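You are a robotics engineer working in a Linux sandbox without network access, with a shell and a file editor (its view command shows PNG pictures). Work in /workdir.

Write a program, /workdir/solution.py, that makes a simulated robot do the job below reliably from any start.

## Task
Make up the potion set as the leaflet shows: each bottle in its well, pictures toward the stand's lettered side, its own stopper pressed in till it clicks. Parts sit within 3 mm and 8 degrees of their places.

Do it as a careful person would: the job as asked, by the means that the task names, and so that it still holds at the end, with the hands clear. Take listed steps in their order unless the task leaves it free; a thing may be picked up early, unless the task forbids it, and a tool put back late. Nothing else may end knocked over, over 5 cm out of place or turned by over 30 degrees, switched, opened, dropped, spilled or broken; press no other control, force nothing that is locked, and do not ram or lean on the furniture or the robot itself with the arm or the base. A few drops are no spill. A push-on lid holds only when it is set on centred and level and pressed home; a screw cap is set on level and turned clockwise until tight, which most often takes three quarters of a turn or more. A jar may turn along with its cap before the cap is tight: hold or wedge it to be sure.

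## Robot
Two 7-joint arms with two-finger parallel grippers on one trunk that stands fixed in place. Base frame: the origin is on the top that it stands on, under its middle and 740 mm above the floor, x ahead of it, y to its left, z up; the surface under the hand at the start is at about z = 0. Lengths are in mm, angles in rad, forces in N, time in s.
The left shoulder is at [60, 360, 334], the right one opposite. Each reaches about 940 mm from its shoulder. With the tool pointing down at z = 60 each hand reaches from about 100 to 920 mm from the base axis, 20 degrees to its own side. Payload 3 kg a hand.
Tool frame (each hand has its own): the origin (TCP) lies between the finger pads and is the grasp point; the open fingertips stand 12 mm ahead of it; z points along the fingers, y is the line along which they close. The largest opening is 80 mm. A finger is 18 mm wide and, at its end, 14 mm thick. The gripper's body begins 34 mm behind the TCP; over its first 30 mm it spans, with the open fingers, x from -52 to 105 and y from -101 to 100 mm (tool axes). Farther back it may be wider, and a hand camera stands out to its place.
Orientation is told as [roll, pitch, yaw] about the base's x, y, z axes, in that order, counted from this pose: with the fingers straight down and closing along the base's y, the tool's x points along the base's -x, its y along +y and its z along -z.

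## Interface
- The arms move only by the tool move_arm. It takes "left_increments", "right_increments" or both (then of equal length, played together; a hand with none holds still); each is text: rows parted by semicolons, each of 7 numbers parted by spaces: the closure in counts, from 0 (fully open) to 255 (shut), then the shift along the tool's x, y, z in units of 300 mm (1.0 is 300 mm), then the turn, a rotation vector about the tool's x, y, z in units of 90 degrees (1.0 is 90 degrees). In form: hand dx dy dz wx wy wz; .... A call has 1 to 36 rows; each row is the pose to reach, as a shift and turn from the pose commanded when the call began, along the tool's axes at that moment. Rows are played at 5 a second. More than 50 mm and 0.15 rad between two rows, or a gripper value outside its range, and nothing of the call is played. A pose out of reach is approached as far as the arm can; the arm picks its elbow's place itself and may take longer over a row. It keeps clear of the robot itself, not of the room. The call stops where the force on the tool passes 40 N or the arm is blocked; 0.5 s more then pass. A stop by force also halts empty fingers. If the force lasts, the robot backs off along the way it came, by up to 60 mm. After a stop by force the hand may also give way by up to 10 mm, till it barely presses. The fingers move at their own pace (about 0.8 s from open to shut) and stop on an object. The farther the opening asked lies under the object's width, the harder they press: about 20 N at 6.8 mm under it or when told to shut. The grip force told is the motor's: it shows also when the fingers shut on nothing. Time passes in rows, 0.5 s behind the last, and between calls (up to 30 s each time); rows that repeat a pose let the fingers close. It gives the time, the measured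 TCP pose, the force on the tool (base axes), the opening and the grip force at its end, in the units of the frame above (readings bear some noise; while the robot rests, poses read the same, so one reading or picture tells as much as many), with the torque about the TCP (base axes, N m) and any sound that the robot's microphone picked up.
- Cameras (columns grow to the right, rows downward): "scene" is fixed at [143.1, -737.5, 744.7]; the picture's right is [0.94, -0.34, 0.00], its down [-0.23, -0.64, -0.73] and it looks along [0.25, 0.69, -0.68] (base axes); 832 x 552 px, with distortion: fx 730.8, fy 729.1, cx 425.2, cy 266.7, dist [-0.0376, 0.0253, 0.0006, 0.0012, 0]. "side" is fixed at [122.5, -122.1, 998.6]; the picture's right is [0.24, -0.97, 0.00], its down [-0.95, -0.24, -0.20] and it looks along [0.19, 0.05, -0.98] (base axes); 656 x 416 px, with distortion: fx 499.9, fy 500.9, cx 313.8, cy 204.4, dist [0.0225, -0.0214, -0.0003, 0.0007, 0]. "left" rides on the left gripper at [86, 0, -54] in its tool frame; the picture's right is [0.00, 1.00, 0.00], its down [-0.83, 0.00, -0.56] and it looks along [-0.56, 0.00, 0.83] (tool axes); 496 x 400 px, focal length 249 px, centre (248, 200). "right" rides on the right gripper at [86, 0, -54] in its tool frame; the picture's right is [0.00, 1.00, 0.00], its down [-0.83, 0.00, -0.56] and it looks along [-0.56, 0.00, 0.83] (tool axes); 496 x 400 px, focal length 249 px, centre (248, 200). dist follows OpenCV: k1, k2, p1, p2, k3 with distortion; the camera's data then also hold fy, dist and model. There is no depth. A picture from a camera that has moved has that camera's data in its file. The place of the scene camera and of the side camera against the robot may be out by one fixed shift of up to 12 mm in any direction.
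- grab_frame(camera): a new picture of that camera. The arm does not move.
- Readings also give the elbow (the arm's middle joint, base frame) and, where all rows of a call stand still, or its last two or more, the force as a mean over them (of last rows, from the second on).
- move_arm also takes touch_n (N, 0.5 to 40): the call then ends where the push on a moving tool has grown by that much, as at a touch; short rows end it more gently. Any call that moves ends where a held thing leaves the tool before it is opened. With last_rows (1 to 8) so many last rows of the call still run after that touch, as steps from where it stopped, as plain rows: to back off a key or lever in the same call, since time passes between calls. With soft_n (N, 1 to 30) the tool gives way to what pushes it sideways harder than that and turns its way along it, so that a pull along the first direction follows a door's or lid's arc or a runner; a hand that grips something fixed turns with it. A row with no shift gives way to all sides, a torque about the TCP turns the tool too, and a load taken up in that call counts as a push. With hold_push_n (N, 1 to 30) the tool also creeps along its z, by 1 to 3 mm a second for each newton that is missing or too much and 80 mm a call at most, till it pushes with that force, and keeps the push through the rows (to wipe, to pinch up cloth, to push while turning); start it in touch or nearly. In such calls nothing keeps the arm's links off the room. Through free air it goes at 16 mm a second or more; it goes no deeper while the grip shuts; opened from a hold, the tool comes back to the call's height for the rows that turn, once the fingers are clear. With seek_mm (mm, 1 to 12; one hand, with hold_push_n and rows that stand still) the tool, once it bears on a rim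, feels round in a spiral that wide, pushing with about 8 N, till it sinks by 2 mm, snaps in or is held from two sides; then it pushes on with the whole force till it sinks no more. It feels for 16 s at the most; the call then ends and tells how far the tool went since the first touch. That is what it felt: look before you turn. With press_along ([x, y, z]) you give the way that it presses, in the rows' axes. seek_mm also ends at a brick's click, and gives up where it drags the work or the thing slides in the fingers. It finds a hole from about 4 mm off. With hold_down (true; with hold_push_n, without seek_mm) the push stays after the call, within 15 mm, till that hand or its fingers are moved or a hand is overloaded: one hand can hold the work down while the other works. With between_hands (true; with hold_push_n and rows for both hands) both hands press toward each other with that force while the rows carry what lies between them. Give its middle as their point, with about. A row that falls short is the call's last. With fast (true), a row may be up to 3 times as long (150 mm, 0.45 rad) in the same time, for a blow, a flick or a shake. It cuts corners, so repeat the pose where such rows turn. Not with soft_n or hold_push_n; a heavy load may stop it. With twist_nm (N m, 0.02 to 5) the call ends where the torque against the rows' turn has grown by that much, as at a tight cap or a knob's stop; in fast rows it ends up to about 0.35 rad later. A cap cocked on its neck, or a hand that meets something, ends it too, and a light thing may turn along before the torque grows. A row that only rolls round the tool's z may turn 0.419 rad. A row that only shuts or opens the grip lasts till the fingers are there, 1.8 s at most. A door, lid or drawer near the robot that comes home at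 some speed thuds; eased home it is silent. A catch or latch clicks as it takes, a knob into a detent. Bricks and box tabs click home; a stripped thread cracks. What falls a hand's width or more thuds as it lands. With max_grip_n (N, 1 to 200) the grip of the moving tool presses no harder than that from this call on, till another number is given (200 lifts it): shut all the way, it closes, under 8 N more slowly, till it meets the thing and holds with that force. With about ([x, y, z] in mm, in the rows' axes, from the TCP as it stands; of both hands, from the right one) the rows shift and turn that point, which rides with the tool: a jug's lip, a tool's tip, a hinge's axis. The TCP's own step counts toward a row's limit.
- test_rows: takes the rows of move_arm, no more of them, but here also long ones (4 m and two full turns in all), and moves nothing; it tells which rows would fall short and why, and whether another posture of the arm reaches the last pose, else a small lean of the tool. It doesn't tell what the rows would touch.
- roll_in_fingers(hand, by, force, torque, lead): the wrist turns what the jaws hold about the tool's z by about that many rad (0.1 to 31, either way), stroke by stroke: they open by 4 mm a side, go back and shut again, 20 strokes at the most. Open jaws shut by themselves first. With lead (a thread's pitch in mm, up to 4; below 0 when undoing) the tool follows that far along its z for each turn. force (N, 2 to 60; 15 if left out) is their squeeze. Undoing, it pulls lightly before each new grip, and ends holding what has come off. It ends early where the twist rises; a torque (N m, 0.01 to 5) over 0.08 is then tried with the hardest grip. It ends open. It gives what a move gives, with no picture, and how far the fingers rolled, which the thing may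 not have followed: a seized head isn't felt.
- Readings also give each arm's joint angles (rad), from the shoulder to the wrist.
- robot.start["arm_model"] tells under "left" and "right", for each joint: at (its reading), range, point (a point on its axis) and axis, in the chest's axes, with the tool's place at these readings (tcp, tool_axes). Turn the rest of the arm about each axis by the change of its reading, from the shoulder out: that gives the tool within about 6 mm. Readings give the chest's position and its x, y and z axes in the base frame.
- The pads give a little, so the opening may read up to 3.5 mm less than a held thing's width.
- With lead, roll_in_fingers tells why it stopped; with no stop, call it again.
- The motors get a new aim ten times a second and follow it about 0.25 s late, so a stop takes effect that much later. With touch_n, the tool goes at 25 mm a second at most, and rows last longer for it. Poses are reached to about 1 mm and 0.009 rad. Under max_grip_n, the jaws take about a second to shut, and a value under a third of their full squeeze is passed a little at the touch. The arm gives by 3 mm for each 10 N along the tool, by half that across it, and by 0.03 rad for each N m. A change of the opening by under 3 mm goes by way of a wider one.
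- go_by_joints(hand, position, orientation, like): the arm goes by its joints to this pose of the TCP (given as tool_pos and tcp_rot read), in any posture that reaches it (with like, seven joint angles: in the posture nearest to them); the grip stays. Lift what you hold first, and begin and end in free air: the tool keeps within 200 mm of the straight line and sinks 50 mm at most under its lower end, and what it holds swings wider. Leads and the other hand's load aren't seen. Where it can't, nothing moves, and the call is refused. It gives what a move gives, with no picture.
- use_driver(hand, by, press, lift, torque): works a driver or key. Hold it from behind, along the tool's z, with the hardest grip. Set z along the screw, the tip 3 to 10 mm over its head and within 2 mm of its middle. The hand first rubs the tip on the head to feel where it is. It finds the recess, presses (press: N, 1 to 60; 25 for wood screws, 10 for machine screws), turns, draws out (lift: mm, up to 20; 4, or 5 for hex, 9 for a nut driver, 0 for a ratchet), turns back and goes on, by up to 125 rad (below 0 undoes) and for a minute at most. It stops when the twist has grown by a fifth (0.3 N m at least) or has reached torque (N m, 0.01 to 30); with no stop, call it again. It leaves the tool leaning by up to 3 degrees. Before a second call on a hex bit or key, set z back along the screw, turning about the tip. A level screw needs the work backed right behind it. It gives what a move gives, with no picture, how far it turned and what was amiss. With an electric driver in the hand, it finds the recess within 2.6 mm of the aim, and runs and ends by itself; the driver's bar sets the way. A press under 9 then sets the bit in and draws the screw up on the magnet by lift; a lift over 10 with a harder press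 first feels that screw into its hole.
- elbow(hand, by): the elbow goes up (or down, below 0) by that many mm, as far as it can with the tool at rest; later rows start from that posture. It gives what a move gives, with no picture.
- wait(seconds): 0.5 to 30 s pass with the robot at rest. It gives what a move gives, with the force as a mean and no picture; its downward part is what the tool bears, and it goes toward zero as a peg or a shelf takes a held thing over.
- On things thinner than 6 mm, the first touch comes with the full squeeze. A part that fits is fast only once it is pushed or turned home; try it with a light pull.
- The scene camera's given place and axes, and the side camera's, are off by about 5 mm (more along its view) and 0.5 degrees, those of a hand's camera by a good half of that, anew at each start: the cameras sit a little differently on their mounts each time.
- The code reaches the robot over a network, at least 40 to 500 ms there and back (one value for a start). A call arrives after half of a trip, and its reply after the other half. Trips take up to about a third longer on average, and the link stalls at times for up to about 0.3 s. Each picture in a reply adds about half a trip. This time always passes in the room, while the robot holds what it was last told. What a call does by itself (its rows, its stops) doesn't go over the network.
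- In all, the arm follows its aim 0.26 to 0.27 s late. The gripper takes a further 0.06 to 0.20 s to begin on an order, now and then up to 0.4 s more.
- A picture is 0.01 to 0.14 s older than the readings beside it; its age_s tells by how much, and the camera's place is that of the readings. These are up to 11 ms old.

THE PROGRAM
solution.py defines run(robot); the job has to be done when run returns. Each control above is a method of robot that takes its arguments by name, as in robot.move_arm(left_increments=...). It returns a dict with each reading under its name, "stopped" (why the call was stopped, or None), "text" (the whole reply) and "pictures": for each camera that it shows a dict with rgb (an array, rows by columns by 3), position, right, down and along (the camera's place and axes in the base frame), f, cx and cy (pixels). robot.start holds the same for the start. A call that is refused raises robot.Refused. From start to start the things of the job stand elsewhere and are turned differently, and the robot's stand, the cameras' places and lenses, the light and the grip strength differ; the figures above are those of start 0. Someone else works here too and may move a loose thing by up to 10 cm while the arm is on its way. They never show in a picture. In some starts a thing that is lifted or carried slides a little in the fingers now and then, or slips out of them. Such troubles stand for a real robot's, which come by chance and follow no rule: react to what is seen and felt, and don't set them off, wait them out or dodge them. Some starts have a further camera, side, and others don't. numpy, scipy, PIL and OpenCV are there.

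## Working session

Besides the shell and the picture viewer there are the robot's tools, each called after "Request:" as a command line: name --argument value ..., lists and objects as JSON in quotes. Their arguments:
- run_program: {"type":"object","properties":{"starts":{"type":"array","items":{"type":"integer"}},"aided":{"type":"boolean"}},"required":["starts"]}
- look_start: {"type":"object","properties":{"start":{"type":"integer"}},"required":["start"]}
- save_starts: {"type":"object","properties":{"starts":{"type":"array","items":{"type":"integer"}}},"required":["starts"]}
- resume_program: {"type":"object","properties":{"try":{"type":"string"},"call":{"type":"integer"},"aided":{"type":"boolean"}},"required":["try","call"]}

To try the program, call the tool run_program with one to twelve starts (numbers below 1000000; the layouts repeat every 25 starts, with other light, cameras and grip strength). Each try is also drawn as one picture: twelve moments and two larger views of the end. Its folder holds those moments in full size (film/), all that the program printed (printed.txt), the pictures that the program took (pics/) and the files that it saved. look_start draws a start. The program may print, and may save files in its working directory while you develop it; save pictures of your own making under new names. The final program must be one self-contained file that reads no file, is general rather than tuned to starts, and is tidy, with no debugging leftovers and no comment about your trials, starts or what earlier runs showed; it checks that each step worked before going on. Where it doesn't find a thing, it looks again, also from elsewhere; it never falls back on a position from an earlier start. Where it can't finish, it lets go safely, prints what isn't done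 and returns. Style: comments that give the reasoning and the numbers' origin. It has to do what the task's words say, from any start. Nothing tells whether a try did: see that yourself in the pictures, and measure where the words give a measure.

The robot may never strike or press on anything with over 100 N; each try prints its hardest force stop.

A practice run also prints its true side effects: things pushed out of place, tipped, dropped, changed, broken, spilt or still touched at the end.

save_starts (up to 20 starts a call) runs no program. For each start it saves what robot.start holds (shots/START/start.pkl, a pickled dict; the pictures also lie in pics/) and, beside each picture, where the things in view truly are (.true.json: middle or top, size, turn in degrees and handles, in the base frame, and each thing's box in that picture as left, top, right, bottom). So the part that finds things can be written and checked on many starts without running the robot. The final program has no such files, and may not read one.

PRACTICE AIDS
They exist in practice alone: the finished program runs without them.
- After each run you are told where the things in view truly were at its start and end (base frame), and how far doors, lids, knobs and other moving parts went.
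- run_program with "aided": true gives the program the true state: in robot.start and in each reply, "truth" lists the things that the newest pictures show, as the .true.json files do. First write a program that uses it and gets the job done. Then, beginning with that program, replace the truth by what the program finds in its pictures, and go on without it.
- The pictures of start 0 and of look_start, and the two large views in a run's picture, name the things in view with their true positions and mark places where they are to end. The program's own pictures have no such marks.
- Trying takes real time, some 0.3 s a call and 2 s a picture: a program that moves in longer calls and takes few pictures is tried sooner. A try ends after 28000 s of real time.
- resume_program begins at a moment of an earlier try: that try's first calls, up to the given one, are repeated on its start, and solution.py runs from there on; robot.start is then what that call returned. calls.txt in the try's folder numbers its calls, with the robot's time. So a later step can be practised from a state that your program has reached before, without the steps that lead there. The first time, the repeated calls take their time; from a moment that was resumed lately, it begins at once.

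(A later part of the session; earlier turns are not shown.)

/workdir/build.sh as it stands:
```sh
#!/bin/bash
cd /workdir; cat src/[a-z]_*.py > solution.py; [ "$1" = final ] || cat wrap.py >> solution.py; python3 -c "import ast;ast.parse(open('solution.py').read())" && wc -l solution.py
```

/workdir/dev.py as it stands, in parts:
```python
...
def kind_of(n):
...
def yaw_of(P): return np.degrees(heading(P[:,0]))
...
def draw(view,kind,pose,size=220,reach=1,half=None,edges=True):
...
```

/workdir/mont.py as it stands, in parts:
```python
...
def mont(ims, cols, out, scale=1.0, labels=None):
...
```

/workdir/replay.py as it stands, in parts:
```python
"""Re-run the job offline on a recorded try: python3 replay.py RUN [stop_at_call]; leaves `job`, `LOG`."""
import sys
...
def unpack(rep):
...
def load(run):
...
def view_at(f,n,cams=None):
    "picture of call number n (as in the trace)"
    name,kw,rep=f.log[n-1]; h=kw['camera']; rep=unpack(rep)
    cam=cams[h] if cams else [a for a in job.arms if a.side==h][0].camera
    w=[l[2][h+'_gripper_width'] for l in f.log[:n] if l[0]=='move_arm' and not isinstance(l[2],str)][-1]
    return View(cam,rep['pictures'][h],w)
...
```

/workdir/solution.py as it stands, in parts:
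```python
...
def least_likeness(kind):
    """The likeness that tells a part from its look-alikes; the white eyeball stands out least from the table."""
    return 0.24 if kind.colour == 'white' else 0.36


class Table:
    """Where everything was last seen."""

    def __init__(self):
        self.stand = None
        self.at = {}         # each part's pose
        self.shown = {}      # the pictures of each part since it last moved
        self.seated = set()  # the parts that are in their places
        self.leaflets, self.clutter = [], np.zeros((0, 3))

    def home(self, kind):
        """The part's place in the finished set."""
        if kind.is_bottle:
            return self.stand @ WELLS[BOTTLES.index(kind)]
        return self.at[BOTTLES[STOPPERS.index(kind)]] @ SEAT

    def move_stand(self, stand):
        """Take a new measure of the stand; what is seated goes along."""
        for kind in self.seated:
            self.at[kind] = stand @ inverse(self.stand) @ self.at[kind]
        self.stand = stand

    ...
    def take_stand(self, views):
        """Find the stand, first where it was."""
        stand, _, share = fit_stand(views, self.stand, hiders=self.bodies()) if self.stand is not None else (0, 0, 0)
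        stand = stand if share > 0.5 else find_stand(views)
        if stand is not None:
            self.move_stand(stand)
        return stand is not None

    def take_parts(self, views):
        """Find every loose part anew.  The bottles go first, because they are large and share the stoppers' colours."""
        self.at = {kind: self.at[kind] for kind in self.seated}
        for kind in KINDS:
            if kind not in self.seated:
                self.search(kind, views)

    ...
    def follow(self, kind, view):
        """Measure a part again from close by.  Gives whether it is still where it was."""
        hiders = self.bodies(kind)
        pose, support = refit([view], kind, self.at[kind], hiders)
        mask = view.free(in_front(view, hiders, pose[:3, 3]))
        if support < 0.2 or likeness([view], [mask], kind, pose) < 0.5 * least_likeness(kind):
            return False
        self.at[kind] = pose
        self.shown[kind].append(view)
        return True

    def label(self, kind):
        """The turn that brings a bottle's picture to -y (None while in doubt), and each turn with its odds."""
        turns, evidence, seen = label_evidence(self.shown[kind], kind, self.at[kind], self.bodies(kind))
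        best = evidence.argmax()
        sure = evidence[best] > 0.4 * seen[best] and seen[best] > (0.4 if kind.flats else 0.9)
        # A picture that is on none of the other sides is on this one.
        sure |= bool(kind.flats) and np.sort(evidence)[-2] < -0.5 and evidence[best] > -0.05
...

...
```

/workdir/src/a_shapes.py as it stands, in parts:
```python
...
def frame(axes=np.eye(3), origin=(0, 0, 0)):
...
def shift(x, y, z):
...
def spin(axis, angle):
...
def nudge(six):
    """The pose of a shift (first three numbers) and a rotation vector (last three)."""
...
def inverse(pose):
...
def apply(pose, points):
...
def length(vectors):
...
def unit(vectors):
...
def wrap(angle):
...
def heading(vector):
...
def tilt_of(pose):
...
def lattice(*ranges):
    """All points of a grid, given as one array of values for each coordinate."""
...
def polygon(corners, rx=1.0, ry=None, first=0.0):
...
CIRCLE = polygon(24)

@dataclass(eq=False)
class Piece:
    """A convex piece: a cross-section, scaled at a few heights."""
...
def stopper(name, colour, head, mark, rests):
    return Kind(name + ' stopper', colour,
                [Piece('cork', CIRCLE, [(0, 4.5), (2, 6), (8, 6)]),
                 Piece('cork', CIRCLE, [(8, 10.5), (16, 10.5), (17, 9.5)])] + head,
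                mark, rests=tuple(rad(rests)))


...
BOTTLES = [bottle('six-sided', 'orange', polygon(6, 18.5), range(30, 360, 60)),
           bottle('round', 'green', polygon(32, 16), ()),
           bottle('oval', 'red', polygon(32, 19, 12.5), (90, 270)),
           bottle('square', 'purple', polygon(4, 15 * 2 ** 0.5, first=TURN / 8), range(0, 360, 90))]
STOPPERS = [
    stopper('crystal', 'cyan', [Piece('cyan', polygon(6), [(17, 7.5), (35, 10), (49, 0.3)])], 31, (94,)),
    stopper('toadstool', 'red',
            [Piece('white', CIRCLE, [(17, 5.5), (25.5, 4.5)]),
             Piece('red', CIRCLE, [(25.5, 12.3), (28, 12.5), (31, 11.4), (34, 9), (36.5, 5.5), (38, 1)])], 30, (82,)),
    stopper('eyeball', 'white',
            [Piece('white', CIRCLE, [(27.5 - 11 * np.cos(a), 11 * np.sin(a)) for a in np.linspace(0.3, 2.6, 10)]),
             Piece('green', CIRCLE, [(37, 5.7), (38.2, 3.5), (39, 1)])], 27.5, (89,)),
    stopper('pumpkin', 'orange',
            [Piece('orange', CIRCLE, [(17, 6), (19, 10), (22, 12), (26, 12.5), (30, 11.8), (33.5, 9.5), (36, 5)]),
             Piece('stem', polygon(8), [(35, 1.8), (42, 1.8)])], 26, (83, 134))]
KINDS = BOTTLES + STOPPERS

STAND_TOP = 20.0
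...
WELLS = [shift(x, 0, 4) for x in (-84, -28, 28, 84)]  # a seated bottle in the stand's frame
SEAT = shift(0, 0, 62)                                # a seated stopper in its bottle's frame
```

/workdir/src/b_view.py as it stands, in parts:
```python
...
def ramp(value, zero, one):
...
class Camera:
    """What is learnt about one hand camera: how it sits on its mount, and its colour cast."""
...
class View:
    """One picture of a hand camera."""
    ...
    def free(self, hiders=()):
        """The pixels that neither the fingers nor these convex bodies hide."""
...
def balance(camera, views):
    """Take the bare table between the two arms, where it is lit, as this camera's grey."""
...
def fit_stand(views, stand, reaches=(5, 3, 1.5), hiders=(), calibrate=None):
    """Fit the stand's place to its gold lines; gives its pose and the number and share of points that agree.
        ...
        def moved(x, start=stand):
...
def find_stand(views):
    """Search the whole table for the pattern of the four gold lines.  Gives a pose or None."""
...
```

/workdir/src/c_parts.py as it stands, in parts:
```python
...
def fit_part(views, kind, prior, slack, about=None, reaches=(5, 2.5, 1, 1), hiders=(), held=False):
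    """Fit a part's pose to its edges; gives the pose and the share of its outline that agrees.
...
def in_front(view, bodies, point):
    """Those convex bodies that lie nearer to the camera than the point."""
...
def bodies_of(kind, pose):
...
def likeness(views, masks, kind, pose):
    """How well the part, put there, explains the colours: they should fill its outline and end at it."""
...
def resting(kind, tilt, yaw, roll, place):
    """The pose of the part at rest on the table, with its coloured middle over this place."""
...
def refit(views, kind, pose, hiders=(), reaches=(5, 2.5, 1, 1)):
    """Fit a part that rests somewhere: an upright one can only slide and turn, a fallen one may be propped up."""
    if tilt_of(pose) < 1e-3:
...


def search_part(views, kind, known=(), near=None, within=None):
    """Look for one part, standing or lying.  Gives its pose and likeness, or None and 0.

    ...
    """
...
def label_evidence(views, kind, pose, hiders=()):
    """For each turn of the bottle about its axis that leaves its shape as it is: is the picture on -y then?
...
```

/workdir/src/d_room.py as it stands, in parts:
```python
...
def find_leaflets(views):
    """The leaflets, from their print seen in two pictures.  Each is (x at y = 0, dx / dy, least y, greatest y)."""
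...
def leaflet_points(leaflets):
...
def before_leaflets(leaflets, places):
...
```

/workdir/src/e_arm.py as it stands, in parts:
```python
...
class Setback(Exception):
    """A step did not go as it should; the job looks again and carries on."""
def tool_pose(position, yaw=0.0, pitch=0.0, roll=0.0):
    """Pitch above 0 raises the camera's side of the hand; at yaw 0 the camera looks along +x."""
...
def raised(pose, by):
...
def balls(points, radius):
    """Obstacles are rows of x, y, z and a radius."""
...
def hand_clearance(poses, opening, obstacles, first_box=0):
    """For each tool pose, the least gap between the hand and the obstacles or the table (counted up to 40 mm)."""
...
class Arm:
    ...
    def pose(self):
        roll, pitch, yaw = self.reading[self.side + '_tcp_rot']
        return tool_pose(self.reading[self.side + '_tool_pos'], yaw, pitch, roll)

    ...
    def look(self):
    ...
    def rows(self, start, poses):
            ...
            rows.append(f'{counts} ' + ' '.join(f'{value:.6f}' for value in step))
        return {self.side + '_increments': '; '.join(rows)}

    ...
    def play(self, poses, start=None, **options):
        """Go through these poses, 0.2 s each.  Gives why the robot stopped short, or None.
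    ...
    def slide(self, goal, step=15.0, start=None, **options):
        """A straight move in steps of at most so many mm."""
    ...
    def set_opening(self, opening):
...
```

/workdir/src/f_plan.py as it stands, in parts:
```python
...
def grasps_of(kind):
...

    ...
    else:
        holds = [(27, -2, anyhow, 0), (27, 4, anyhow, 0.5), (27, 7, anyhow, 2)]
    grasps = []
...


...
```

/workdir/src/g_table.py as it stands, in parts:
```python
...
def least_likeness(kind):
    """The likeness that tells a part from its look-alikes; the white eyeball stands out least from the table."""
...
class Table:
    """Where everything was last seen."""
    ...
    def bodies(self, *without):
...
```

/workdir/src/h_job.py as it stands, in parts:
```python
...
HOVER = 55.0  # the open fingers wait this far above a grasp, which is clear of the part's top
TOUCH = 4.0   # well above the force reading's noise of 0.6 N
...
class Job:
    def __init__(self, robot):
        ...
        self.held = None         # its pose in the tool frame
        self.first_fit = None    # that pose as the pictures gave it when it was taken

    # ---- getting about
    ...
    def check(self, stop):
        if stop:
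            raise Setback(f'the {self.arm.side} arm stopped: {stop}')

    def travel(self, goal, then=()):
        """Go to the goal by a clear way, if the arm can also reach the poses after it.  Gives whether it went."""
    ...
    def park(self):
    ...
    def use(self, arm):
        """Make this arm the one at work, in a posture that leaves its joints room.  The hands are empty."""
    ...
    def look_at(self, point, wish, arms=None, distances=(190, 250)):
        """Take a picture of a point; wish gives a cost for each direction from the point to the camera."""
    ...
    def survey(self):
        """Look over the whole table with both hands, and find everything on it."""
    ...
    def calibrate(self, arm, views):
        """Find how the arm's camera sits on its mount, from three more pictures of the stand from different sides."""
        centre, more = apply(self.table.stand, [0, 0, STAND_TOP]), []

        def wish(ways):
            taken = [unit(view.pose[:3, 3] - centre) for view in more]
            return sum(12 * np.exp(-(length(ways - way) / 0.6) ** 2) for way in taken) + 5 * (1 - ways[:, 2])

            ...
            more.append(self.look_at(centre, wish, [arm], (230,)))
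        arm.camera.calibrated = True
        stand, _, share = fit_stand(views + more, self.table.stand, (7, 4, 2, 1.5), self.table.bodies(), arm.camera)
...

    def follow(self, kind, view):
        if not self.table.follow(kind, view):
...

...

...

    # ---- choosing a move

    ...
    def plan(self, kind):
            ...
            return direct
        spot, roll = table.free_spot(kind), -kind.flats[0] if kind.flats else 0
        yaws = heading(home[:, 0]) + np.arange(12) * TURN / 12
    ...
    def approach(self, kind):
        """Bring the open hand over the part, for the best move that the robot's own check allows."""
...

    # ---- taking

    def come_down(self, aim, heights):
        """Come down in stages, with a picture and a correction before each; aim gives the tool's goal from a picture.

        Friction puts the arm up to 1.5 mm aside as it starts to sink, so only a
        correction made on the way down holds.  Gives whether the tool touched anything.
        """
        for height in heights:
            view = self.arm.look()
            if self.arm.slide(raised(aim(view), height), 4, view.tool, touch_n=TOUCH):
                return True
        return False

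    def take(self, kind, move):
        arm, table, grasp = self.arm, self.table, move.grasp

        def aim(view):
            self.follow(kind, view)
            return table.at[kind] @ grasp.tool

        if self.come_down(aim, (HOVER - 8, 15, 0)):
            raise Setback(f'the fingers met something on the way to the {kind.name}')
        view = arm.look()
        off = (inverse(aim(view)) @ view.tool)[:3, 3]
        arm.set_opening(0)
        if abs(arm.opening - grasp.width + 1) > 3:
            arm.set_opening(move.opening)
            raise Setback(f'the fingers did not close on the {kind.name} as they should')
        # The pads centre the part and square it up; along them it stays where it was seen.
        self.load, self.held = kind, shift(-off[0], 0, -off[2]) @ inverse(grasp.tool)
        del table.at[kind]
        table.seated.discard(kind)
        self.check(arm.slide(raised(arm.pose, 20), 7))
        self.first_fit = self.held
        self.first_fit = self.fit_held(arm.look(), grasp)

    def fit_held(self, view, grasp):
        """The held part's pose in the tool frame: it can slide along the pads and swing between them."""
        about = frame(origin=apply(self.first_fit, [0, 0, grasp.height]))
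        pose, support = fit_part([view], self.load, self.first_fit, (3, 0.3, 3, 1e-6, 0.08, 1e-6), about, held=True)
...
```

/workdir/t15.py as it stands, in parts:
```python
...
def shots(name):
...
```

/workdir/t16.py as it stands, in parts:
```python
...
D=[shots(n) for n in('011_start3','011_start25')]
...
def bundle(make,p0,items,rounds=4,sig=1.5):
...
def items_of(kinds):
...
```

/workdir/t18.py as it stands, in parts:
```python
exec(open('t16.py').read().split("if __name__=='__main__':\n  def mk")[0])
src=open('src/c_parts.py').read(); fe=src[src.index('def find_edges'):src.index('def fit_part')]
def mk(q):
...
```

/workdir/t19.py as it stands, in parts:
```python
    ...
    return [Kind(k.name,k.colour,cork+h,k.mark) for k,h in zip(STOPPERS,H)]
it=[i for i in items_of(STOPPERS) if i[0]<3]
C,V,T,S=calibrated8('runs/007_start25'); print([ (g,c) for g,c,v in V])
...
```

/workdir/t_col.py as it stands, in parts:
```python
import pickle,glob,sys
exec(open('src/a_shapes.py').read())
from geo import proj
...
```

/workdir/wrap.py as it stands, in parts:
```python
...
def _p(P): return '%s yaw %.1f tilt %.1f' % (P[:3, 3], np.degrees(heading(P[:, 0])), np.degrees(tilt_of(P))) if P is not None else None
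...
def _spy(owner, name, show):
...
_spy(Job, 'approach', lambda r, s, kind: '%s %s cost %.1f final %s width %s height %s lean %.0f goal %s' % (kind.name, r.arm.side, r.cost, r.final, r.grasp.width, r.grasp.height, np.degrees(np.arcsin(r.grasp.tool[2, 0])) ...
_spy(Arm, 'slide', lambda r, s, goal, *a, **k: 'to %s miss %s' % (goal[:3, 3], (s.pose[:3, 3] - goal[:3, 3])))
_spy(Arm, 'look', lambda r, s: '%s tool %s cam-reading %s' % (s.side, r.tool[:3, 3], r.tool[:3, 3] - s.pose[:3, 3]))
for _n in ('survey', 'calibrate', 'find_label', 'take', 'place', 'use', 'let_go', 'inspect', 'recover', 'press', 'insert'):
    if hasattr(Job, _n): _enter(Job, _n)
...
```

```bash
cd /workdir; cat > t14.py <<'E'
exec(open('replay.py').read())
for name in sys.argv[1:]:
  st,L=load(name); last={}
  for i,(n,kw,r) in enumerate(L):
    if isinstance(r,str): continue
    for t in r.get('truth') or []:
        k=kind_of(t['name'])
        if k and t['name'] in last and length(np.subtract(t['centre'],last[t['name']]['centre']))>3:
            o=last[t['name']]; msg=''
            j=[j for j in range(i+1) if L[j][0]=='move_arm'][-2:]
            h=[q for q in L[j[1]][1] if 'incr' in q][0].split('_')[0]; rr=L[j[0]][2]
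            if h+'_tool_pos' in rr:
                ro,pi,ya=rr[h+'_tcp_rot']; T=tool_pose(rr[h+'_tool_pos'],ya,pi,ro)
                rows=np.array([r_.split() for r_ in L[j[1]][1][h+'_increments'].split(';')],float)
                P=[T@nudge(np.r_[q[1:4]*300,q[4:]*np.pi/2]) for q in rows]
                msg='min hand gap %.0f, tcp dist %s'%(hand_clearance([raised(p,500) for p in P],80,balls(k.skin+[*o['centre'][:2],500],0)).min(),np.round([length(p[:3,3]-o['centre']) for p in P]))
            print(name,i+1,n,r.get('t'),t['name'],o['centre'],'->',t['centre'],t['tilt'],msg)
        last[t['name']]=t
E
timeout 300 python3 t14.py 012_start9 011_start3; grep -E 'joints|SETB|test ' runs/012*/trace.txt | cut -c1-250
```

```text
012_start9 77 move_arm 120.5 pumpkin stopper [315.0, -76.0, 21.0] -> [265.0, -63.0, 15.0] 101 min hand gap 40, tcp dist [225. 233. 241. 246. 237. 220. 195. 171. 151. 141. 137. 130. 115. 101.  94.  94.]
012_start9 78 grab_frame None pumpkin stopper [265.0, -63.0, 15.0] -> [268.0, -64.0, 15.0] 117 min hand gap 40, tcp dist [193. 202. 212. 217. 209. 192. 169. 150. 138. 135. 135. 127. 112.  96.  88.  88.]
012_start9 79 test_rows None pumpkin stopper [268.0, -64.0, 15.0] -> [256.0, -60.0, 12.0] 80 min hand gap 40, tcp dist [195. 204. 214. 219. 210. 194. 171. 152. 139. 135. 135. 127. 111.  96.  88.  88.]
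011_start3 168 move_arm 258.9 pumpkin stopper [470.0, -41.0, 21.0] -> [507.0, -11.0, 15.0] 111 min hand gap 40, tcp dist [146. 157. 169. 175. 171. 162. 151. 143. 139. 138. 130. 115. 101.  94.  94.]
011_start3 169 grab_frame None pumpkin stopper [507.0, -11.0, 15.0] -> [509.0, -9.0, 13.0] 100 min hand gap 40, tcp dist [184. 193. 204. 210. 204. 193. 178. 165. 157. 153. 146. 133. 120. 114. 114.]
011_start3 170 test_rows None pumpkin stopper [509.0, -9.0, 13.0] -> [517.0, -3.0, 12.0] 80 min hand gap 40, tcp dist [187. 197. 207. 213. 207. 196. 181. 168. 160. 156. 149. 136. 123. 116. 116.]
runs/012_start12/trace.txt:[51]   joints [ 0.64 -0.34  0.06  2.69  0.03  0.79 -0.03] [0.658, -0.342, 0.038, 2.695, 0.014, 0.787, -0.019] t 94.0 None
```

```bash
cd /workdir; python3 - <<'E'
s=open('t19.py').read()
s=s[:s.index("it=[i for")]+'''D=[shots(n) for n in('011_start3','012_start9','012_start12')]
for S,at in D[:2]: del S[STOPPERS[3]]
it=items_of(STOPPERS)
K,poses=bundle(mk,dict(rp=6,z0=8,z1=17,rc=10,c0=7.5,cz=35.5,c1=10,ct=50,s0=5.5,t0=27.5,tr0=12,t1=30,tr1=13,tr2=12,tr3=9,tr4=5.5,tt=39.5,ez=27.7,er=11.3,iz=37.5,ir=5.7,it=39.5,p0=6,p1=10,p2=12,p3=12.5,p4=11.8,p5=9.5,pt=36.5),it,4)
ims=[]
for (ki,vs,_,hid),P in zip(it,poses):
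    print(K[ki].name,P[:3,3],yaw_of(P).round(1),[float(((refit([v],K[ki],P,hid)[0][:3,3]-P[:3,3])@unit((v.pose[:3,3]-P[:3,3])*[1,1,0])).round(1)) for v in vs])
    ims.append([draw(v,K[ki],P,260,1.2) for v in vs])
mont(sum(ims[-4:],[]),6,'v/a.png')
'''
open('t19.py','w').write(s)
E
timeout 570 python3 t19.py
```

```text
{'rp': 6.47, 'z0': 9.41, 'z1': 18.27, 'rc': 10.24, 'c0': 7.53, 'cz': 36.03, 'c1': 10.29, 'ct': 49.23, 's0': 5.46, 't0': 27.88, 'tr0': 12.86, 't1': 30.67, 'tr1': 12.99, 'tr2': 11.2, 'tr3': 9.19, 'tr4': 5.58, 'tt': 39.5, 'ez': 28.41, 'er': 11.49, 'iz': 37.66, 'ir': 5.96, 'it': 40.04, 'p0': 6.0, 'p1': 11.13, 'p2': 12.09, 'p3': 12.3, 'p4': 12.5, 'p5': 10.83, 'pt': 32.5} mad 0.35
{'rp': 6.4, 'z0': 9.48, 'z1': 18.34, 'rc': 10.25, 'c0': 7.54, 'cz': 36.04, 'c1': 10.31, 'ct': 49.2, 's0': 5.47, 't0': 27.92, 'tr0': 12.89, 't1': 30.68, 'tr1': 12.99, 'tr2': 11.25, 'tr3': 9.17, 'tr4': 5.54, 'tt': 39.5, 'ez': 28.42, 'er': 11.48, 'iz': 37.68, 'ir': 5.97, 'it': 40.01, 'p0': 6.0, 'p1': 11.17, 'p2': 12.06, 'p3': 12.42, 'p4': 12.33, 'p5': 10.66, 'pt': 32.18} mad 0.34
{'rp': 6.4, 'z0': 9.49, 'z1': 18.33, 'rc': 10.24, 'c0': 7.53, 'cz': 36.03, 'c1': 10.31, 'ct': 49.22, 's0': 5.42, 't0': 27.93, 'tr0': 12.89, 't1': 30.79, 'tr1': 12.97, 'tr2': 11.18, 'tr3': 9.21, 'tr4': 5.53, 'tt': 39.5, 'ez': 28.42, 'er': 11.48, 'iz': 37.66, 'ir': 5.96, 'it': 40.01, 'p0': 6.0, 'p1': 11.21, 'p2': 11.99, 'p3': 12.39, 'p4': 12.33, 'p5': 10.69, 'pt': 32.15} mad 0.34
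{'rp': 6.4, 'z0': 9.48, 'z1': 18.35, 'rc': 10.24, 'c0': 7.54, 'cz': 36.04, 'c1': 10.31, 'ct': 49.21, 's0': 5.51, 't0': 27.91, 'tr0': 12.88, 't1': 30.79, 'tr1': 12.96, 'tr2': 11.19, 'tr3': 9.23, 'tr4': 5.52, 'tt': 39.5, 'ez': 28.41, 'er': 11.48, 'iz': 37.66, 'ir': 5.96, 'it': 40.04, 'p0': 6.0, 'p1': 11.23, 'p2': 12.05, 'p3': 12.36, 'p4': 12.33, 'p5': 10.69, 'pt': 32.15} mad 0.34
crystal stopper [ 321.59 -304.53    0.  ] 21.7 [-0.6, -0.4, -0.4, -0.4, 0.2, 0.4]
toadstool stopper [261.58 -84.5    0.  ] 3.2 [-0.4, 0.0, -0.4, -0.6, -0.6, -0.5]
eyeball stopper [403.48 -76.18   0.  ] 4.3 [-0.1, -0.7, -0.4, -0.1, -0.4, -0.1]
crystal stopper [305.53 -15.21   0.  ] -2.1 [0.0, 0.7, 0.2, 0.1, 0.2, 0.4]
eyeball stopper [  65.98 -165.04    0.  ] -0.2 [0.2, 0.1, -0.1, 0.6, 0.0, 0.0]
crystal stopper [266.28  -7.14   0.  ] -13.0 [-0.0, -0.1, -0.0, 0.6, 0.2, 0.5]
toadstool stopper [ 336.84 -192.11    0.  ] 4.1 [0.6, 0.2, 0.3, 0.3, -0.1, 0.5]
pumpkin stopper [368.42 167.8    0.  ] 3.9 [-0.2, 0.4, -0.2, 0.4, -0.1]
```

View /workdir/v/a.png

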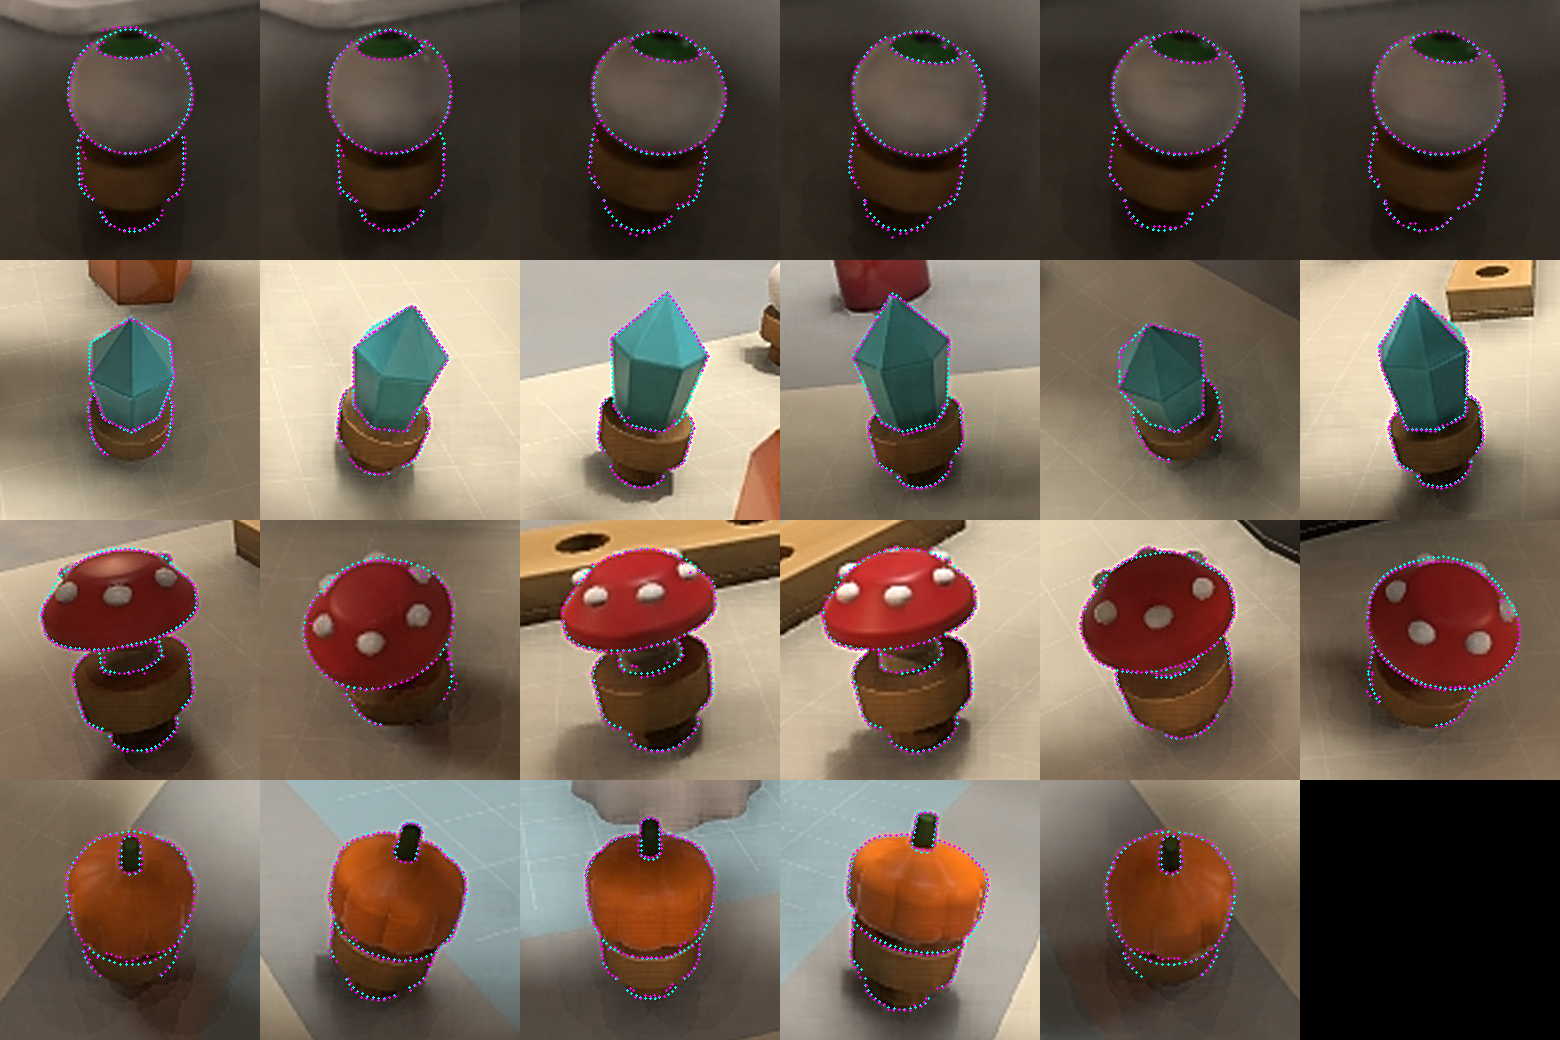

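```bash
cd /workdir; python3 - <<'E'
p='src/a_shapes.py'; s=open(p).read()
s=s.replace('''[Piece('cork', CIRCLE, [(0, 4.5), (2, 6), (8, 6)]),
                 Piece('cork', CIRCLE, [(8, 10.5), (16, 10.5), (17, 9.5)])]''','''[Piece('cork', CIRCLE, [(0, 4.5), (2, 6.3), (9, 6.3)]),
                 Piece('cork', CIRCLE, [(9.4, 10.2), (17.3, 10.2), (18.3, 9.2)])]''')
old=s[s.index("STOPPERS = ["):s.index("KINDS = ")]
new='''STOPPERS = [
    stopper('crystal', 'cyan', [Piece('cyan', polygon(6), [(18.3, 7.5), (36, 10.3), (49.3, 0.3)])], 31, (94,)),
    stopper('toadstool', 'red',
            [Piece('white', CIRCLE, [(18.3, 5.5), (27.9, 4.5)]),
             Piece('red', CIRCLE, [(27.9, 12.9), (30.8, 13), (36, 9.2), (38.3, 5.5), (39.5, 1)])], 30, (82, 135)),
    stopper('eyeball', 'white',
            [Piece('white', CIRCLE, [(28.4 - 11.5 * np.cos(a), 11.5 * np.sin(a)) for a in np.linspace(0.5, 2.5, 10)]),
             Piece('green', CIRCLE, [(37.7, 6), (39.4, 3.3), (40, 1)])], 28.4, (88,)),
    stopper('pumpkin', 'orange',
            [Piece('orange', CIRCLE, [(18.3, 9), (19, 11.2), (22, 12.1), (26, 12.4), (30, 12.3), (33.5, 10.5), (35, 4)]),
             Piece('stem', polygon(8), [(35, 1.8), (42, 1.8)])], 26, (80, 134))]
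'''
open(p,'w').write(s.replace(old,new))
p='src/f_plan.py'; s=open(p).read()
s=s.replace("holds = [(27, -2, anyhow, 0), (27, 4, anyhow, 0.5), (27, 7, anyhow, 2)]","holds = [(kind.mark, back, anyhow, cost) for back, cost in ((-1, 0), (4, 0.5), (7, 2))]")
open(p,'w').write(s)
E
cat > t20.py <<'E'
exec(open('replay.py').read())
def survey_of(name):
    "views of the first survey with calibrated cameras, without following the job"
    st,L=load(name); C={'left':Camera(),'right':Camera()}; V=[]
    for i,(n,kw,r) in enumerate(L):
        if n=='grab_frame' and len(V)<11: V.append(View(C[kw['camera']],unpack(r)['pictures'][kw['camera']],80)); last=i
    T={t['name']:t for n,kw,r in L[:last+1] if not isinstance(r,str) for t in r.get('truth') or []}
    balance(C['left'],V[:4]); balance(C['right'],V[4:8]); S=find_stand(V[:8]); C['right'].calibrated=True
    S=fit_stand(V[4:],S,(7,4,2,1.5),calibrate=C['right'])[0]; fit_stand(V,S,(7,4,2),calibrate=C['left'])
    return V,T,S,C
if __name__=='__main__':
  for name in sys.argv[1:]:
    V,T,S,C=survey_of(name); t=Table(); t.leaflets=find_leaflets(V[:8]); out=[]
    for k in KINDS:
        P,sc=search_part(V,k,t.bodies(),None,lambda p:before_leaflets(t.leaflets,p))
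        tr=[x for n,x in T.items() if kind_of(n) is k][0]
        e=length(apply(P,[0,0,k.height/2])-tr['centre']) if P is not None else -1
        out.append('%s %.2f e%.1f'%(k.name[:4],sc,e))
        if sc>least_likeness(k): t.at[k]=P
    print(name,' | '.join(out))
E
timeout 570 python3 t20.py 010 011_start25 011_start3 012_start9 012_start12; grep -h search_part runs/012*/trace.txt | grep stopper
```

```text
010 six- 0.62 e0.7 | roun 0.69 e0.3 | oval 0.75 e0.5 | squa 0.70 e0.3 | crys 0.50 e0.5 | toad 0.39 e0.8 | eyeb 0.32 e0.6 | pump 0.63 e1.0
011_start25 six- 0.67 e0.4 | roun 0.76 e0.5 | oval 0.77 e0.5 | squa 0.73 e0.2 | crys 0.51 e0.4 | toad 0.44 e0.3 | eyeb 0.38 e0.8 | pump 0.68 e0.6
011_start3 six- 0.59 e0.7 | roun 0.72 e0.1 | oval 0.73 e1.0 | squa 0.59 e1.1 | crys 0.46 e1.4 | toad 0.42 e0.5 | eyeb 0.30 e1.0 | pump 0.64 e0.8
012_start9 six- 0.57 e0.9 | roun 0.59 e1.2 | oval 0.66 e0.9 | squa 0.55 e1.3 | crys 0.44 e0.8 | toad 0.35 e1.5 | eyeb 0.36 e1.2 | pump 0.66 e1.0
012_start12 six- 0.71 e0.8 | roun 0.75 e0.2 | oval 0.78 e0.9 | squa 0.67 e0.9 | crys 0.51 e0.5 | toad 0.52 e0.9 | eyeb 0.24 e1.3 | pump 0.61 e0.5
[39] search_part crystal stopper [266.45  -7.12   0.  ] yaw -8.6 tilt 0.0 score 0.49
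[39] search_part toadstool stopper [ 336.44 -191.65    0.  ] yaw -0.0 tilt 0.0 score 0.45
[39] search_part eyeball stopper [238.07  78.55   0.  ] yaw 0.0 tilt 0.0 score 0.24
[39] search_part pumpkin stopper [368.62 167.95   0.  ] yaw -0.0 tilt 0.0 score 0.60
[39] search_part crystal stopper [305.53 -15.43   0.  ] yaw -1.8 tilt 0.0 score 0.43
[39] search_part toadstool stopper [115.86  -1.25   0.  ] yaw 0.0 tilt 0.0 score 0.35
[39] search_part eyeball stopper [  65.94 -166.1     0.  ] yaw -0.0 tilt 0.0 score 0.36
[39] search_part pumpkin stopper [314.86 -76.98   0.  ] yaw -0.0 tilt 0.0 score 0.65
```

```bash
cd /workdir; python3 - <<'E'
p='src/a_shapes.py'; s=open(p).read()
s+='''

def sunk(kind):
    """What shows of a seated part: a bottle stands 16 mm deep in its well, and a stopper's plug is hidden."""
    body = kind.pieces[0]
    shown = [replace(body, profile=[(STAND_TOP - 4.5, 1)] + body.profile[2:])] if kind.is_bottle else []
    return replace(kind, pieces=shown + kind.pieces[1:])


SUNK = {kind: sunk(kind) for kind in KINDS}
'''
open(p,'w').write(s)

p='src/c_parts.py'; s=open(p).read()
old=s[s.index('    """Fit a part that rests somewhere'):s.index("def search_part")]
new='''    """Fit a part that rests somewhere.

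    It can slide and turn.  A fallen one may also be propped up or rolled over, but one picture can't tell that.
    """
    if tilt_of(pose) < 1e-3:
        turns = kind.flats or kind.colour == 'cyan'
        return fit_part(views, kind, pose, (8, 8, 1e-3, 1e-6, 1e-6, 0.3 if turns else 1e-6), None, reaches, hiders)
    about = frame(origin=apply(pose, [0, 0, kind.mark])) @ spin('z', heading(pose[:, 2]))
    slack = (6, 6, 1, 0.1 if kind.flats else 1e-6, 0.04, 0.2) if len(views) > 1 else (6, 6, 1e-3, 1e-6, 1e-6, 0.2)
    return fit_part(views, kind, pose, slack, about, reaches, hiders)


'''
open(p,'w').write(s.replace(old,new))
E
cat > src/g_table.py <<'E'


# ------------------------------------------------- what is known of the table

STAND_SKIN = lattice(np.linspace(-114, 114, 30), np.linspace(-30, 30, 9), [STAND_TOP - 1])


def least_likeness(kind):
    """The likeness that tells a part from its look-alikes; the white eyeball stands out least from the table."""
    return 0.25 if kind.colour == 'white' else 0.36


def middle_of(kind, pose):
    return apply(pose, [0, 0, kind.height / 2])


class Table:
    """Where everything was last seen."""

    def __init__(self):
        self.stand = None
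        self.at = {}         # each part's pose
        self.sure = set()    # the loose parts whose pose is beyond doubt
        self.shown = {}      # the pictures of each part since it last moved
        self.seated = set()  # the parts that are in their places
        self.leaflets, self.clutter = [], np.zeros((0, 3))

    def home(self, kind):
        """The part's place in the finished set."""
        if kind.is_bottle:
            return self.stand @ WELLS[BOTTLES.index(kind)]
        return self.at[BOTTLES[STOPPERS.index(kind)]] @ SEAT

    def move_stand(self, stand):
        """Take a new measure of the stand; what is seated goes along."""
        for kind in self.seated:
            self.at[kind] = stand @ inverse(self.stand) @ self.at[kind]
        self.stand = stand

    def shape(self, kind):
        return SUNK[kind] if kind in self.seated else kind

    def bodies(self, *without):
        return [body for kind, pose in self.at.items() if kind not in without
                for body in bodies_of(self.shape(kind), pose)]

    def things(self, *without):
        rows = [balls(leaflet_points(self.leaflets), 8), balls(self.clutter, 2)]
        rows += [balls(apply(pose, kind.skin), 1) for kind, pose in self.at.items() if kind not in without]
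        return np.vstack(rows + ([] if self.stand is None else [balls(apply(self.stand, STAND_SKIN), 1)]))

    def take_stand(self, views):
        """Find the stand, first where it was."""
        stand, _, share = fit_stand(views, self.stand, hiders=self.bodies()) if self.stand is not None else (0, 0, 0)
        stand = stand if share > 0.5 else find_stand(views)
        if stand is not None:
            self.move_stand(stand)
        return stand is not None

    def take_parts(self, views):
        """Find every loose part anew.  The bottles go first, because they are large and share the stoppers' colours."""
        self.at = {kind: self.at[kind] for kind in self.seated}
        for kind in KINDS:
            if kind not in self.seated:
                self.search(kind, views)
                if kind in self.at and tilt_of(self.at[kind]) > 0.1:
                    self.sure.discard(kind)  # how a fallen part lies shows only from close by

    def search(self, kind, views, near=None):
        """Take the best match for a part, if there is any; a poor one still tells where to look."""
        pose, score = search_part(views, kind, self.bodies(kind), near,
                                  lambda places: before_leaflets(self.leaflets, places))
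        self.at.pop(kind, None)
        self.sure.discard(kind)
        if score > 0.4 * least_likeness(kind):
            self.at[kind], self.shown[kind] = pose, list(views)
        if score > least_likeness(kind):
            self.sure.add(kind)

    def matches(self, kind, view, pose, support):
        mask = view.free(in_front(view, self.bodies(kind), pose[:3, 3]))
        return support > 0.2 and likeness([view], [mask], self.shape(kind), pose) > 0.5 * least_likeness(kind)

    def follow(self, kind, view):
        """Measure a part again from close by.  Gives whether it is still where it was."""
        pose, support = refit([view], kind, self.at[kind], self.bodies(kind))
        if not self.matches(kind, view, pose, support):
            self.sure.discard(kind)
            return False
        self.at[kind] = pose
        self.shown[kind].append(view)
        return True

    def sits(self, kind, view):
        """Whether the picture shows a seated part upright and at its full depth."""
        about = frame(origin=self.at[kind][:3, 3])
        pose, support = fit_part([view], SUNK[kind], self.at[kind], (0.4, 0.4, 3, 0.01, 0.01, 1e-6), about,
                                 (4, 2, 1), self.bodies(kind))
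        return self.matches(kind, view, pose, support) and abs(pose[2, 3] - self.at[kind][2, 3]) < 2

    def label(self, kind):
        """The turn that brings a bottle's picture to -y (None while in doubt), and each turn with its odds."""
        turns, evidence, seen = label_evidence(self.shown[kind], kind, self.at[kind], self.bodies(kind))
        best = evidence.argmax()
        sure = evidence[best] > 0.4 * seen[best] and seen[best] > (0.4 if kind.flats else 0.9)
        # A picture that is on none of the other sides is on this one.
        sure |= bool(kind.flats) and np.sort(evidence)[-2] < -0.5 and evidence[best] > -0.05
        return turns[best] if sure else None, turns, np.exp(3 * np.clip(evidence, -1, 1))

    def free_spot(self, kind, near):
        """A place in the middle of the table, in easy reach of both arms, that is far from everything."""
        places = lattice(np.arange(230, 421, 10), np.arange(-220, 121, 10))
        room = cKDTree(self.things(kind)[:, :2]).query(places)[0]
        return places[np.argmax(np.minimum(room, 90) - 0.03 * length(places - near[:2]))]
E
python3 - <<'E'
p='/workdir/src/h_job.py'; s=open(p).read()
s=s.replace('''        self.first_fit = None    # that pose as the pictures gave it when it was taken
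''','''        self.origin = None       # where it was taken from
''')
old=s[s.index("    def follow(self, kind, view):"):s.index("    # ---- choosing a move")]
new='''    def find(self, kind):
        """Make sure of a loose part with close pictures from several sides, and follow it if it has moved."""
        table, views = self.table, []
        point = middle_of(kind, table.at[kind])
        for _ in range(6):
            # A part that was pushed may be 100 mm away, so the first pictures are from farther off.
            views.append(self.look_at(point, apart_from(views, point), distances=(240 if len(views) < 2 else 180,)))
            if len(views) > 1:
                table.search(kind, views[-4:], point)
                point = middle_of(kind, table.at[kind]) if kind in table.at else point
                if kind in table.sure and (len(views) > 3 or tilt_of(table.at[kind]) < 0.1):
                    return
        table.at.pop(kind, None)
        raise Setback(f'the {kind.name} is not to be seen')

    def follow(self, kind, view):
        if not self.table.follow(kind, view):
            raise Astray(f'the {kind.name} is not where it was')

    def find_label(self, kind):
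        """Look at a bottle from new sides until it is clear where its picture is.  Gives the turn to it."""
        table = self.table
        for _ in range(6):
            turn, turns, odds = table.label(kind)
            if turn is not None:
                table.at[kind] = table.at[kind] @ spin('z', turn)
                return wrap(turn)
            sides = np.array([-(table.at[kind] @ spin('z', turn))[:3, 1] for turn in turns])
            middle = middle_of(kind, table.at[kind])
            apart = apart_from([view for view in table.shown[kind] if view.depth(middle) < 280], middle)

            def wish(ways, sides=sides, odds=odds, apart=apart):
                return -25 * ramp(ways @ sides.T, 0.25, 0.75) @ odds / odds.sum() + 0.3 * apart(ways)

            self.follow(kind, self.look_at(middle, wish))
        raise Setback(f"the {kind.name}'s picture is not to be seen")

'''
s=s.replace(old,new)
old=s[s.index("        centre, more = apply("):s.index("        arm.camera.calibrated = True")]
new='''        centre, more = apply(self.table.stand, [0, 0, STAND_TOP]), []
        for _ in range(3):
            more.append(self.look_at(centre, apart_from(more, centre), [arm], (230,)))
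'''
s=s.replace(old,new)
s=s.replace('''@dataclass(eq=False)
class Move:''','''class Astray(Setback):
    """Only the part at hand has moved, so a look round its last place will do."""


def apart_from(views, point):
    """A cost for each direction from the point that favours sides it has not been seen from, and steep views."""
    taken = [unit(view.pose[:3, 3] - point) for view in views]
    return lambda ways: sum(12 * np.exp(-(length(ways - way) / 0.6) ** 2) for way in taken) + 5 * (1 - ways[:, 2])


@dataclass(eq=False)
class Move:''')
s=s.replace("table.free_spot(kind), -kind","table.free_spot(kind, pose[:3, 3]), -kind")
s=s.replace('''        if stop:
            raise Setback(f'the {self.arm.side} arm stopped: {stop}')
''','''        """A move must have run to its end, with the part still in the hand."""
        kind = self.load
        if kind and self.arm.opening < 10:
            # It fell somewhere under the hand.
            self.table.at[kind] = resting(kind, 0, 0, 0, self.arm.pose[:2, 3])
            self.load = None
            raise Astray(f'the {kind.name} slipped from the fingers')
        if stop:
            raise Setback(f'the {self.arm.side} arm stopped: {stop}')
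''')
s=s[:s.index("    # ---- taking")]+'''    # ---- taking

    def come_down(self, aim, heights):
        """Come down in stages, with a picture and a correction before each; aim gives the tool's goal from a picture.

        Friction puts the arm up to 1.5 mm aside as it starts to sink, so only a
        correction made on the way down holds.  Gives whether the tool touched anything.
        """
        for height in heights:
            view = self.arm.look()
            stop = self.arm.slide(raised(aim(view), height), 4, view.tool, touch_n=TOUCH)
            self.check(None)
            if stop:
                return True
        return False

    def take(self, kind, move):
        arm, table, grasp = self.arm, self.table, move.grasp

        def aim(view):
            self.follow(kind, view)
            return table.at[kind] @ grasp.tool

        if self.come_down(aim, (HOVER - 8, 15, 0)):
            raise Astray(f'the fingers met something on the way to the {kind.name}')
        view = arm.look()
        off = (inverse(aim(view)) @ view.tool)[:3, 3]
        arm.set_opening(0)
        if abs(arm.opening - grasp.width + 1) > 3:
            arm.set_opening(move.opening)
            raise Astray(f'the fingers did not close on the {kind.name} as they should')
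        # The pads centre the part and square it up; along them it stays where it was seen.
        self.load, self.held = kind, shift(-off[0], 0, -off[2]) @ inverse(grasp.tool)
        self.origin = replace(move, goal=table.at.pop(kind), final=False)
        table.sure.discard(kind)
        self.check(arm.slide(raised(arm.pose, 20), 7))

    def in_hand(self, view, grasp):
        """Measure the held part again: it can slide along the pads and swing between them."""
        about = frame(origin=apply(self.held, [0, 0, grasp.height]))
        fit_part([view], self.load, self.held, (3, 0.3, 3, 0.05, 0.1, 0.05), about, held=True)

    # ---- placing

    def measure_home(self, kind, view):
        """Measure the stand again, and the bottle that a stopper is for."""
        table = self.table
        carried = bodies_of(kind, view.tool @ self.held)
        stand, agree, share = fit_stand([view], table.stand, hiders=table.bodies() + carried)
        if share > 0.4 and agree > 15:
            table.move_stand(stand)
        elif kind.is_bottle:
            raise Setback('the stand is not where it was')
        if not kind.is_bottle:
            under = BOTTLES[STOPPERS.index(kind)]
            # A bottle has 0.8 mm of play in its well.
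            pose, support = fit_part([view], SUNK[under], table.at[under], (0.5, 0.5, 1e-3, 1e-6, 1e-6, 1e-6), None,
                                     (2.5, 1, 1), table.bodies(under) + carried)
            if support < 0.15:
                raise Setback(f'the {under.name} is not where it was')
            table.at[under] = pose
        return table.home(kind)

    def place(self, kind, move):
        arm, table = self.arm, self.table
        turn = inverse(table.home(kind)) @ move.goal if move.final else None
        depth = 0 if not move.final else 16 if kind.is_bottle else 8  # of the well, or of the plug
        if not self.travel(raised(move.goal @ inverse(self.held), depth + 14)):
            raise Setback(f'there is no way to carry the {kind.name}')
        goal = move.goal

        def aim(view):
            nonlocal goal
            self.in_hand(view, move.grasp)
            goal = self.measure_home(kind, view) @ turn if move.final else goal
            return goal @ inverse(self.held)

        def short():
            return (arm.pose @ self.held)[2, 3] - goal[2, 3]

        def caught():
            return move.final and short() > (4 if kind.is_bottle else depth - 2)

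        for _ in range(3):
            self.come_down(aim, depth + np.array([9, 5, 2.5] if move.final else [6]))
            arm.slide(raised(arm.pose, -short() - 5), 1.5, touch_n=TOUCH)
            if caught():
                arm.play([arm.pose] * 2, hold_push_n=10, seek_mm=3, press_along=(-arm.pose[2, :3]).tolist())
                arm.slide(raised(arm.pose, -short() - 5), 1.5, touch_n=TOUCH)
            self.check(None)
            if not caught():
                break
            arm.slide(raised(arm.pose, depth + 12 - short()), 5)
        else:
            raise Setback(f'the {kind.name} does not go in')
        if move.final and not kind.is_bottle:
            for _ in range(6):
                arm.slide(raised(arm.pose, -2), 1)
            arm.slide(raised(arm.pose, arm.push / 2.6), 2)
        self.release(kind, move, goal)

    def release(self, kind, move, pose):
        arm, table = self.arm, self.table
        arm.set_opening(move.opening)
        self.load = None
        table.at[kind], table.shown[kind] = pose, []
        self.check(arm.slide(raised(arm.pose, HOVER), 10))
        view = arm.look()
        if move.final:
            table.seated.add(kind)
            if not table.sits(kind, view):
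                print('NOT SITTING', kind.name)
        else:
            table.sure.add(kind)
            self.follow(kind, view)

    # ---- the whole job

    def bring(self, kind):
        """One move of a part toward its place."""
        table = self.table
        if kind not in table.at:
            raise Setback(f'the {kind.name} is not to be seen')
        if kind not in table.sure:
            self.find(kind)
        if kind.is_bottle and tilt_of(table.at[kind]) < 0.1:
            self.find_label(kind)
        move = self.approach(kind)
        self.take(kind, move)
        self.place(kind, move)

    def back_off(self):
        """After a setback: put back what the hand holds, and rise clear of everything."""
        with suppress(Setback):
            if self.load:
                self.place(self.load, self.origin)
        arm = self.arm
        if self.load:
            arm.slide(raised(arm.pose, -arm.pose[2, 3]), 4, touch_n=TOUCH)
            arm.set_opening(self.origin.opening)
            self.load = None
        arm.slide(raised(arm.pose, max(0, 130 - arm.pose[2, 3])), 15)

    def work(self):
        lost = True
        for kind in KINDS:
            for _ in range(8):
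                try:
                    if lost:
                        self.survey()
                    lost = False
                    self.bring(kind)
                except Setback as setback:
                    print(f'Setback: {setback}.')
                    lost = not isinstance(setback, Astray)
                    self.table.sure.discard(kind)
                    self.back_off()
                if kind in self.table.seated:
                    break
            else:
                return


def run(robot):
    job = Job(robot)
    for arm in job.arms:  # both hands begin over the table; they first rise above everything on it
        arm.slide(raised(arm.pose, max(0, 370 - arm.pose[2, 3])), 35)
    job.use(job.arms[0])
    job.work()
    job.park()
'''
open(p,'w').write(s)
p='/workdir/wrap.py'; s=open(p).read()
s=s.replace("'take', 'place', 'use', 'let_go', 'inspect', 'recover', 'press', 'insert'","'take', 'place', 'find', 'back_off', 'inspect', 'release', 'press', 'insert'")
s=s.replace("_spy(Arm, 'slide'","_spy(Job, 'in_hand', lambda r, s, *a: 'belief %s' % _p(s.held))\n_spy(Arm, 'slide'")
open(p,'w').write(s)
E
./build.sh
```

```text
1728 solution.py
```

Request:
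run_program --starts '[0]' --aided true

```text
start 0: the program ran to its end; ended at 685 s after 381 calls; force stops 0; side effects: none; picture: runs/013_start0/film.png
truly, at the start (base frame, mm): potion stand middle [366.0, -97.0, 10.0], turned -90.0 degrees; round potion bottle middle [294.0, -104.0, 35.0], turned -86.0 degrees; square potion bottle middle [454.0, -150.0, 35.0], turned 37.0 degrees; six-sided potion bottle middle [204.0, -17.0, 35.0], turned -129.0 degrees; oval potion bottle middle [300.0, -306.0, 35.0], turned -60.0 degrees; toadstool stopper middle [169.0, 64.0, 20.0], turned 127.0 degrees; pumpkin stopper middle [229.0, 78.0, 21.0], turned 157.0 degrees; crystal stopper middle [162.0, -227.0, 25.0], turned 154.0 degrees; eyeball stopper middle [520.0, -27.0, 20.0], turned 167.0 degrees; leaflet middle [657.0, -171.0, 133.0], turned -91.0 degrees; ghost shade middle [396.0, 253.0, 48.0], turned -100.0 degrees; leaflet middle [645.0, 383.0, 133.0], turned -90.0 degrees
truly, at the end (base frame, mm): potion stand middle [367.0, -98.0, 10.0], turned -90.0 degrees; round potion bottle middle [366.0, -69.0, 39.0], turned -92.0 degrees; square potion bottle middle [366.0, -182.0, 39.0], turned -90.0 degrees; six-sided potion bottle middle [367.0, -13.0, 39.0], turned -90.0 degrees; oval potion bottle middle [367.0, -126.0, 39.0], turned -91.0 degrees; toadstool stopper middle [169.0, 64.0, 20.0], turned 127.0 degrees; pumpkin stopper middle [229.0, 78.0, 21.0], turned 157.0 degrees; crystal stopper middle [162.0, -227.0, 25.0], turned 154.0 degrees; eyeball stopper middle [520.0, -27.0, 20.0], turned 167.0 degrees; night light base middle [361.0, 383.0, 15.0], turned -90.0 degrees; ghost shade middle [396.0, 253.0, 48.0],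 turned -100.0 degrees; leaflet middle [645.0, 383.0, 133.0], turned -90.0 degrees; witch hat middle [281.0, 268.0, 23.0], turned -90.0 degrees
Setback: there is no way to take the crystal stopper.
Setback: there is no way to take the crystal stopper.
Setback: there is no way to take the crystal stopper.
Setback: there is no way to take the crystal stopper.
Setback: there is no way to take the crystal stopper.
Setback: there is no way to take the crystal stopper.
Setback: there is no way to take the crystal stopper.
Setback: there is no way to take the crystal stopper.
calls 381 real 574 s
```

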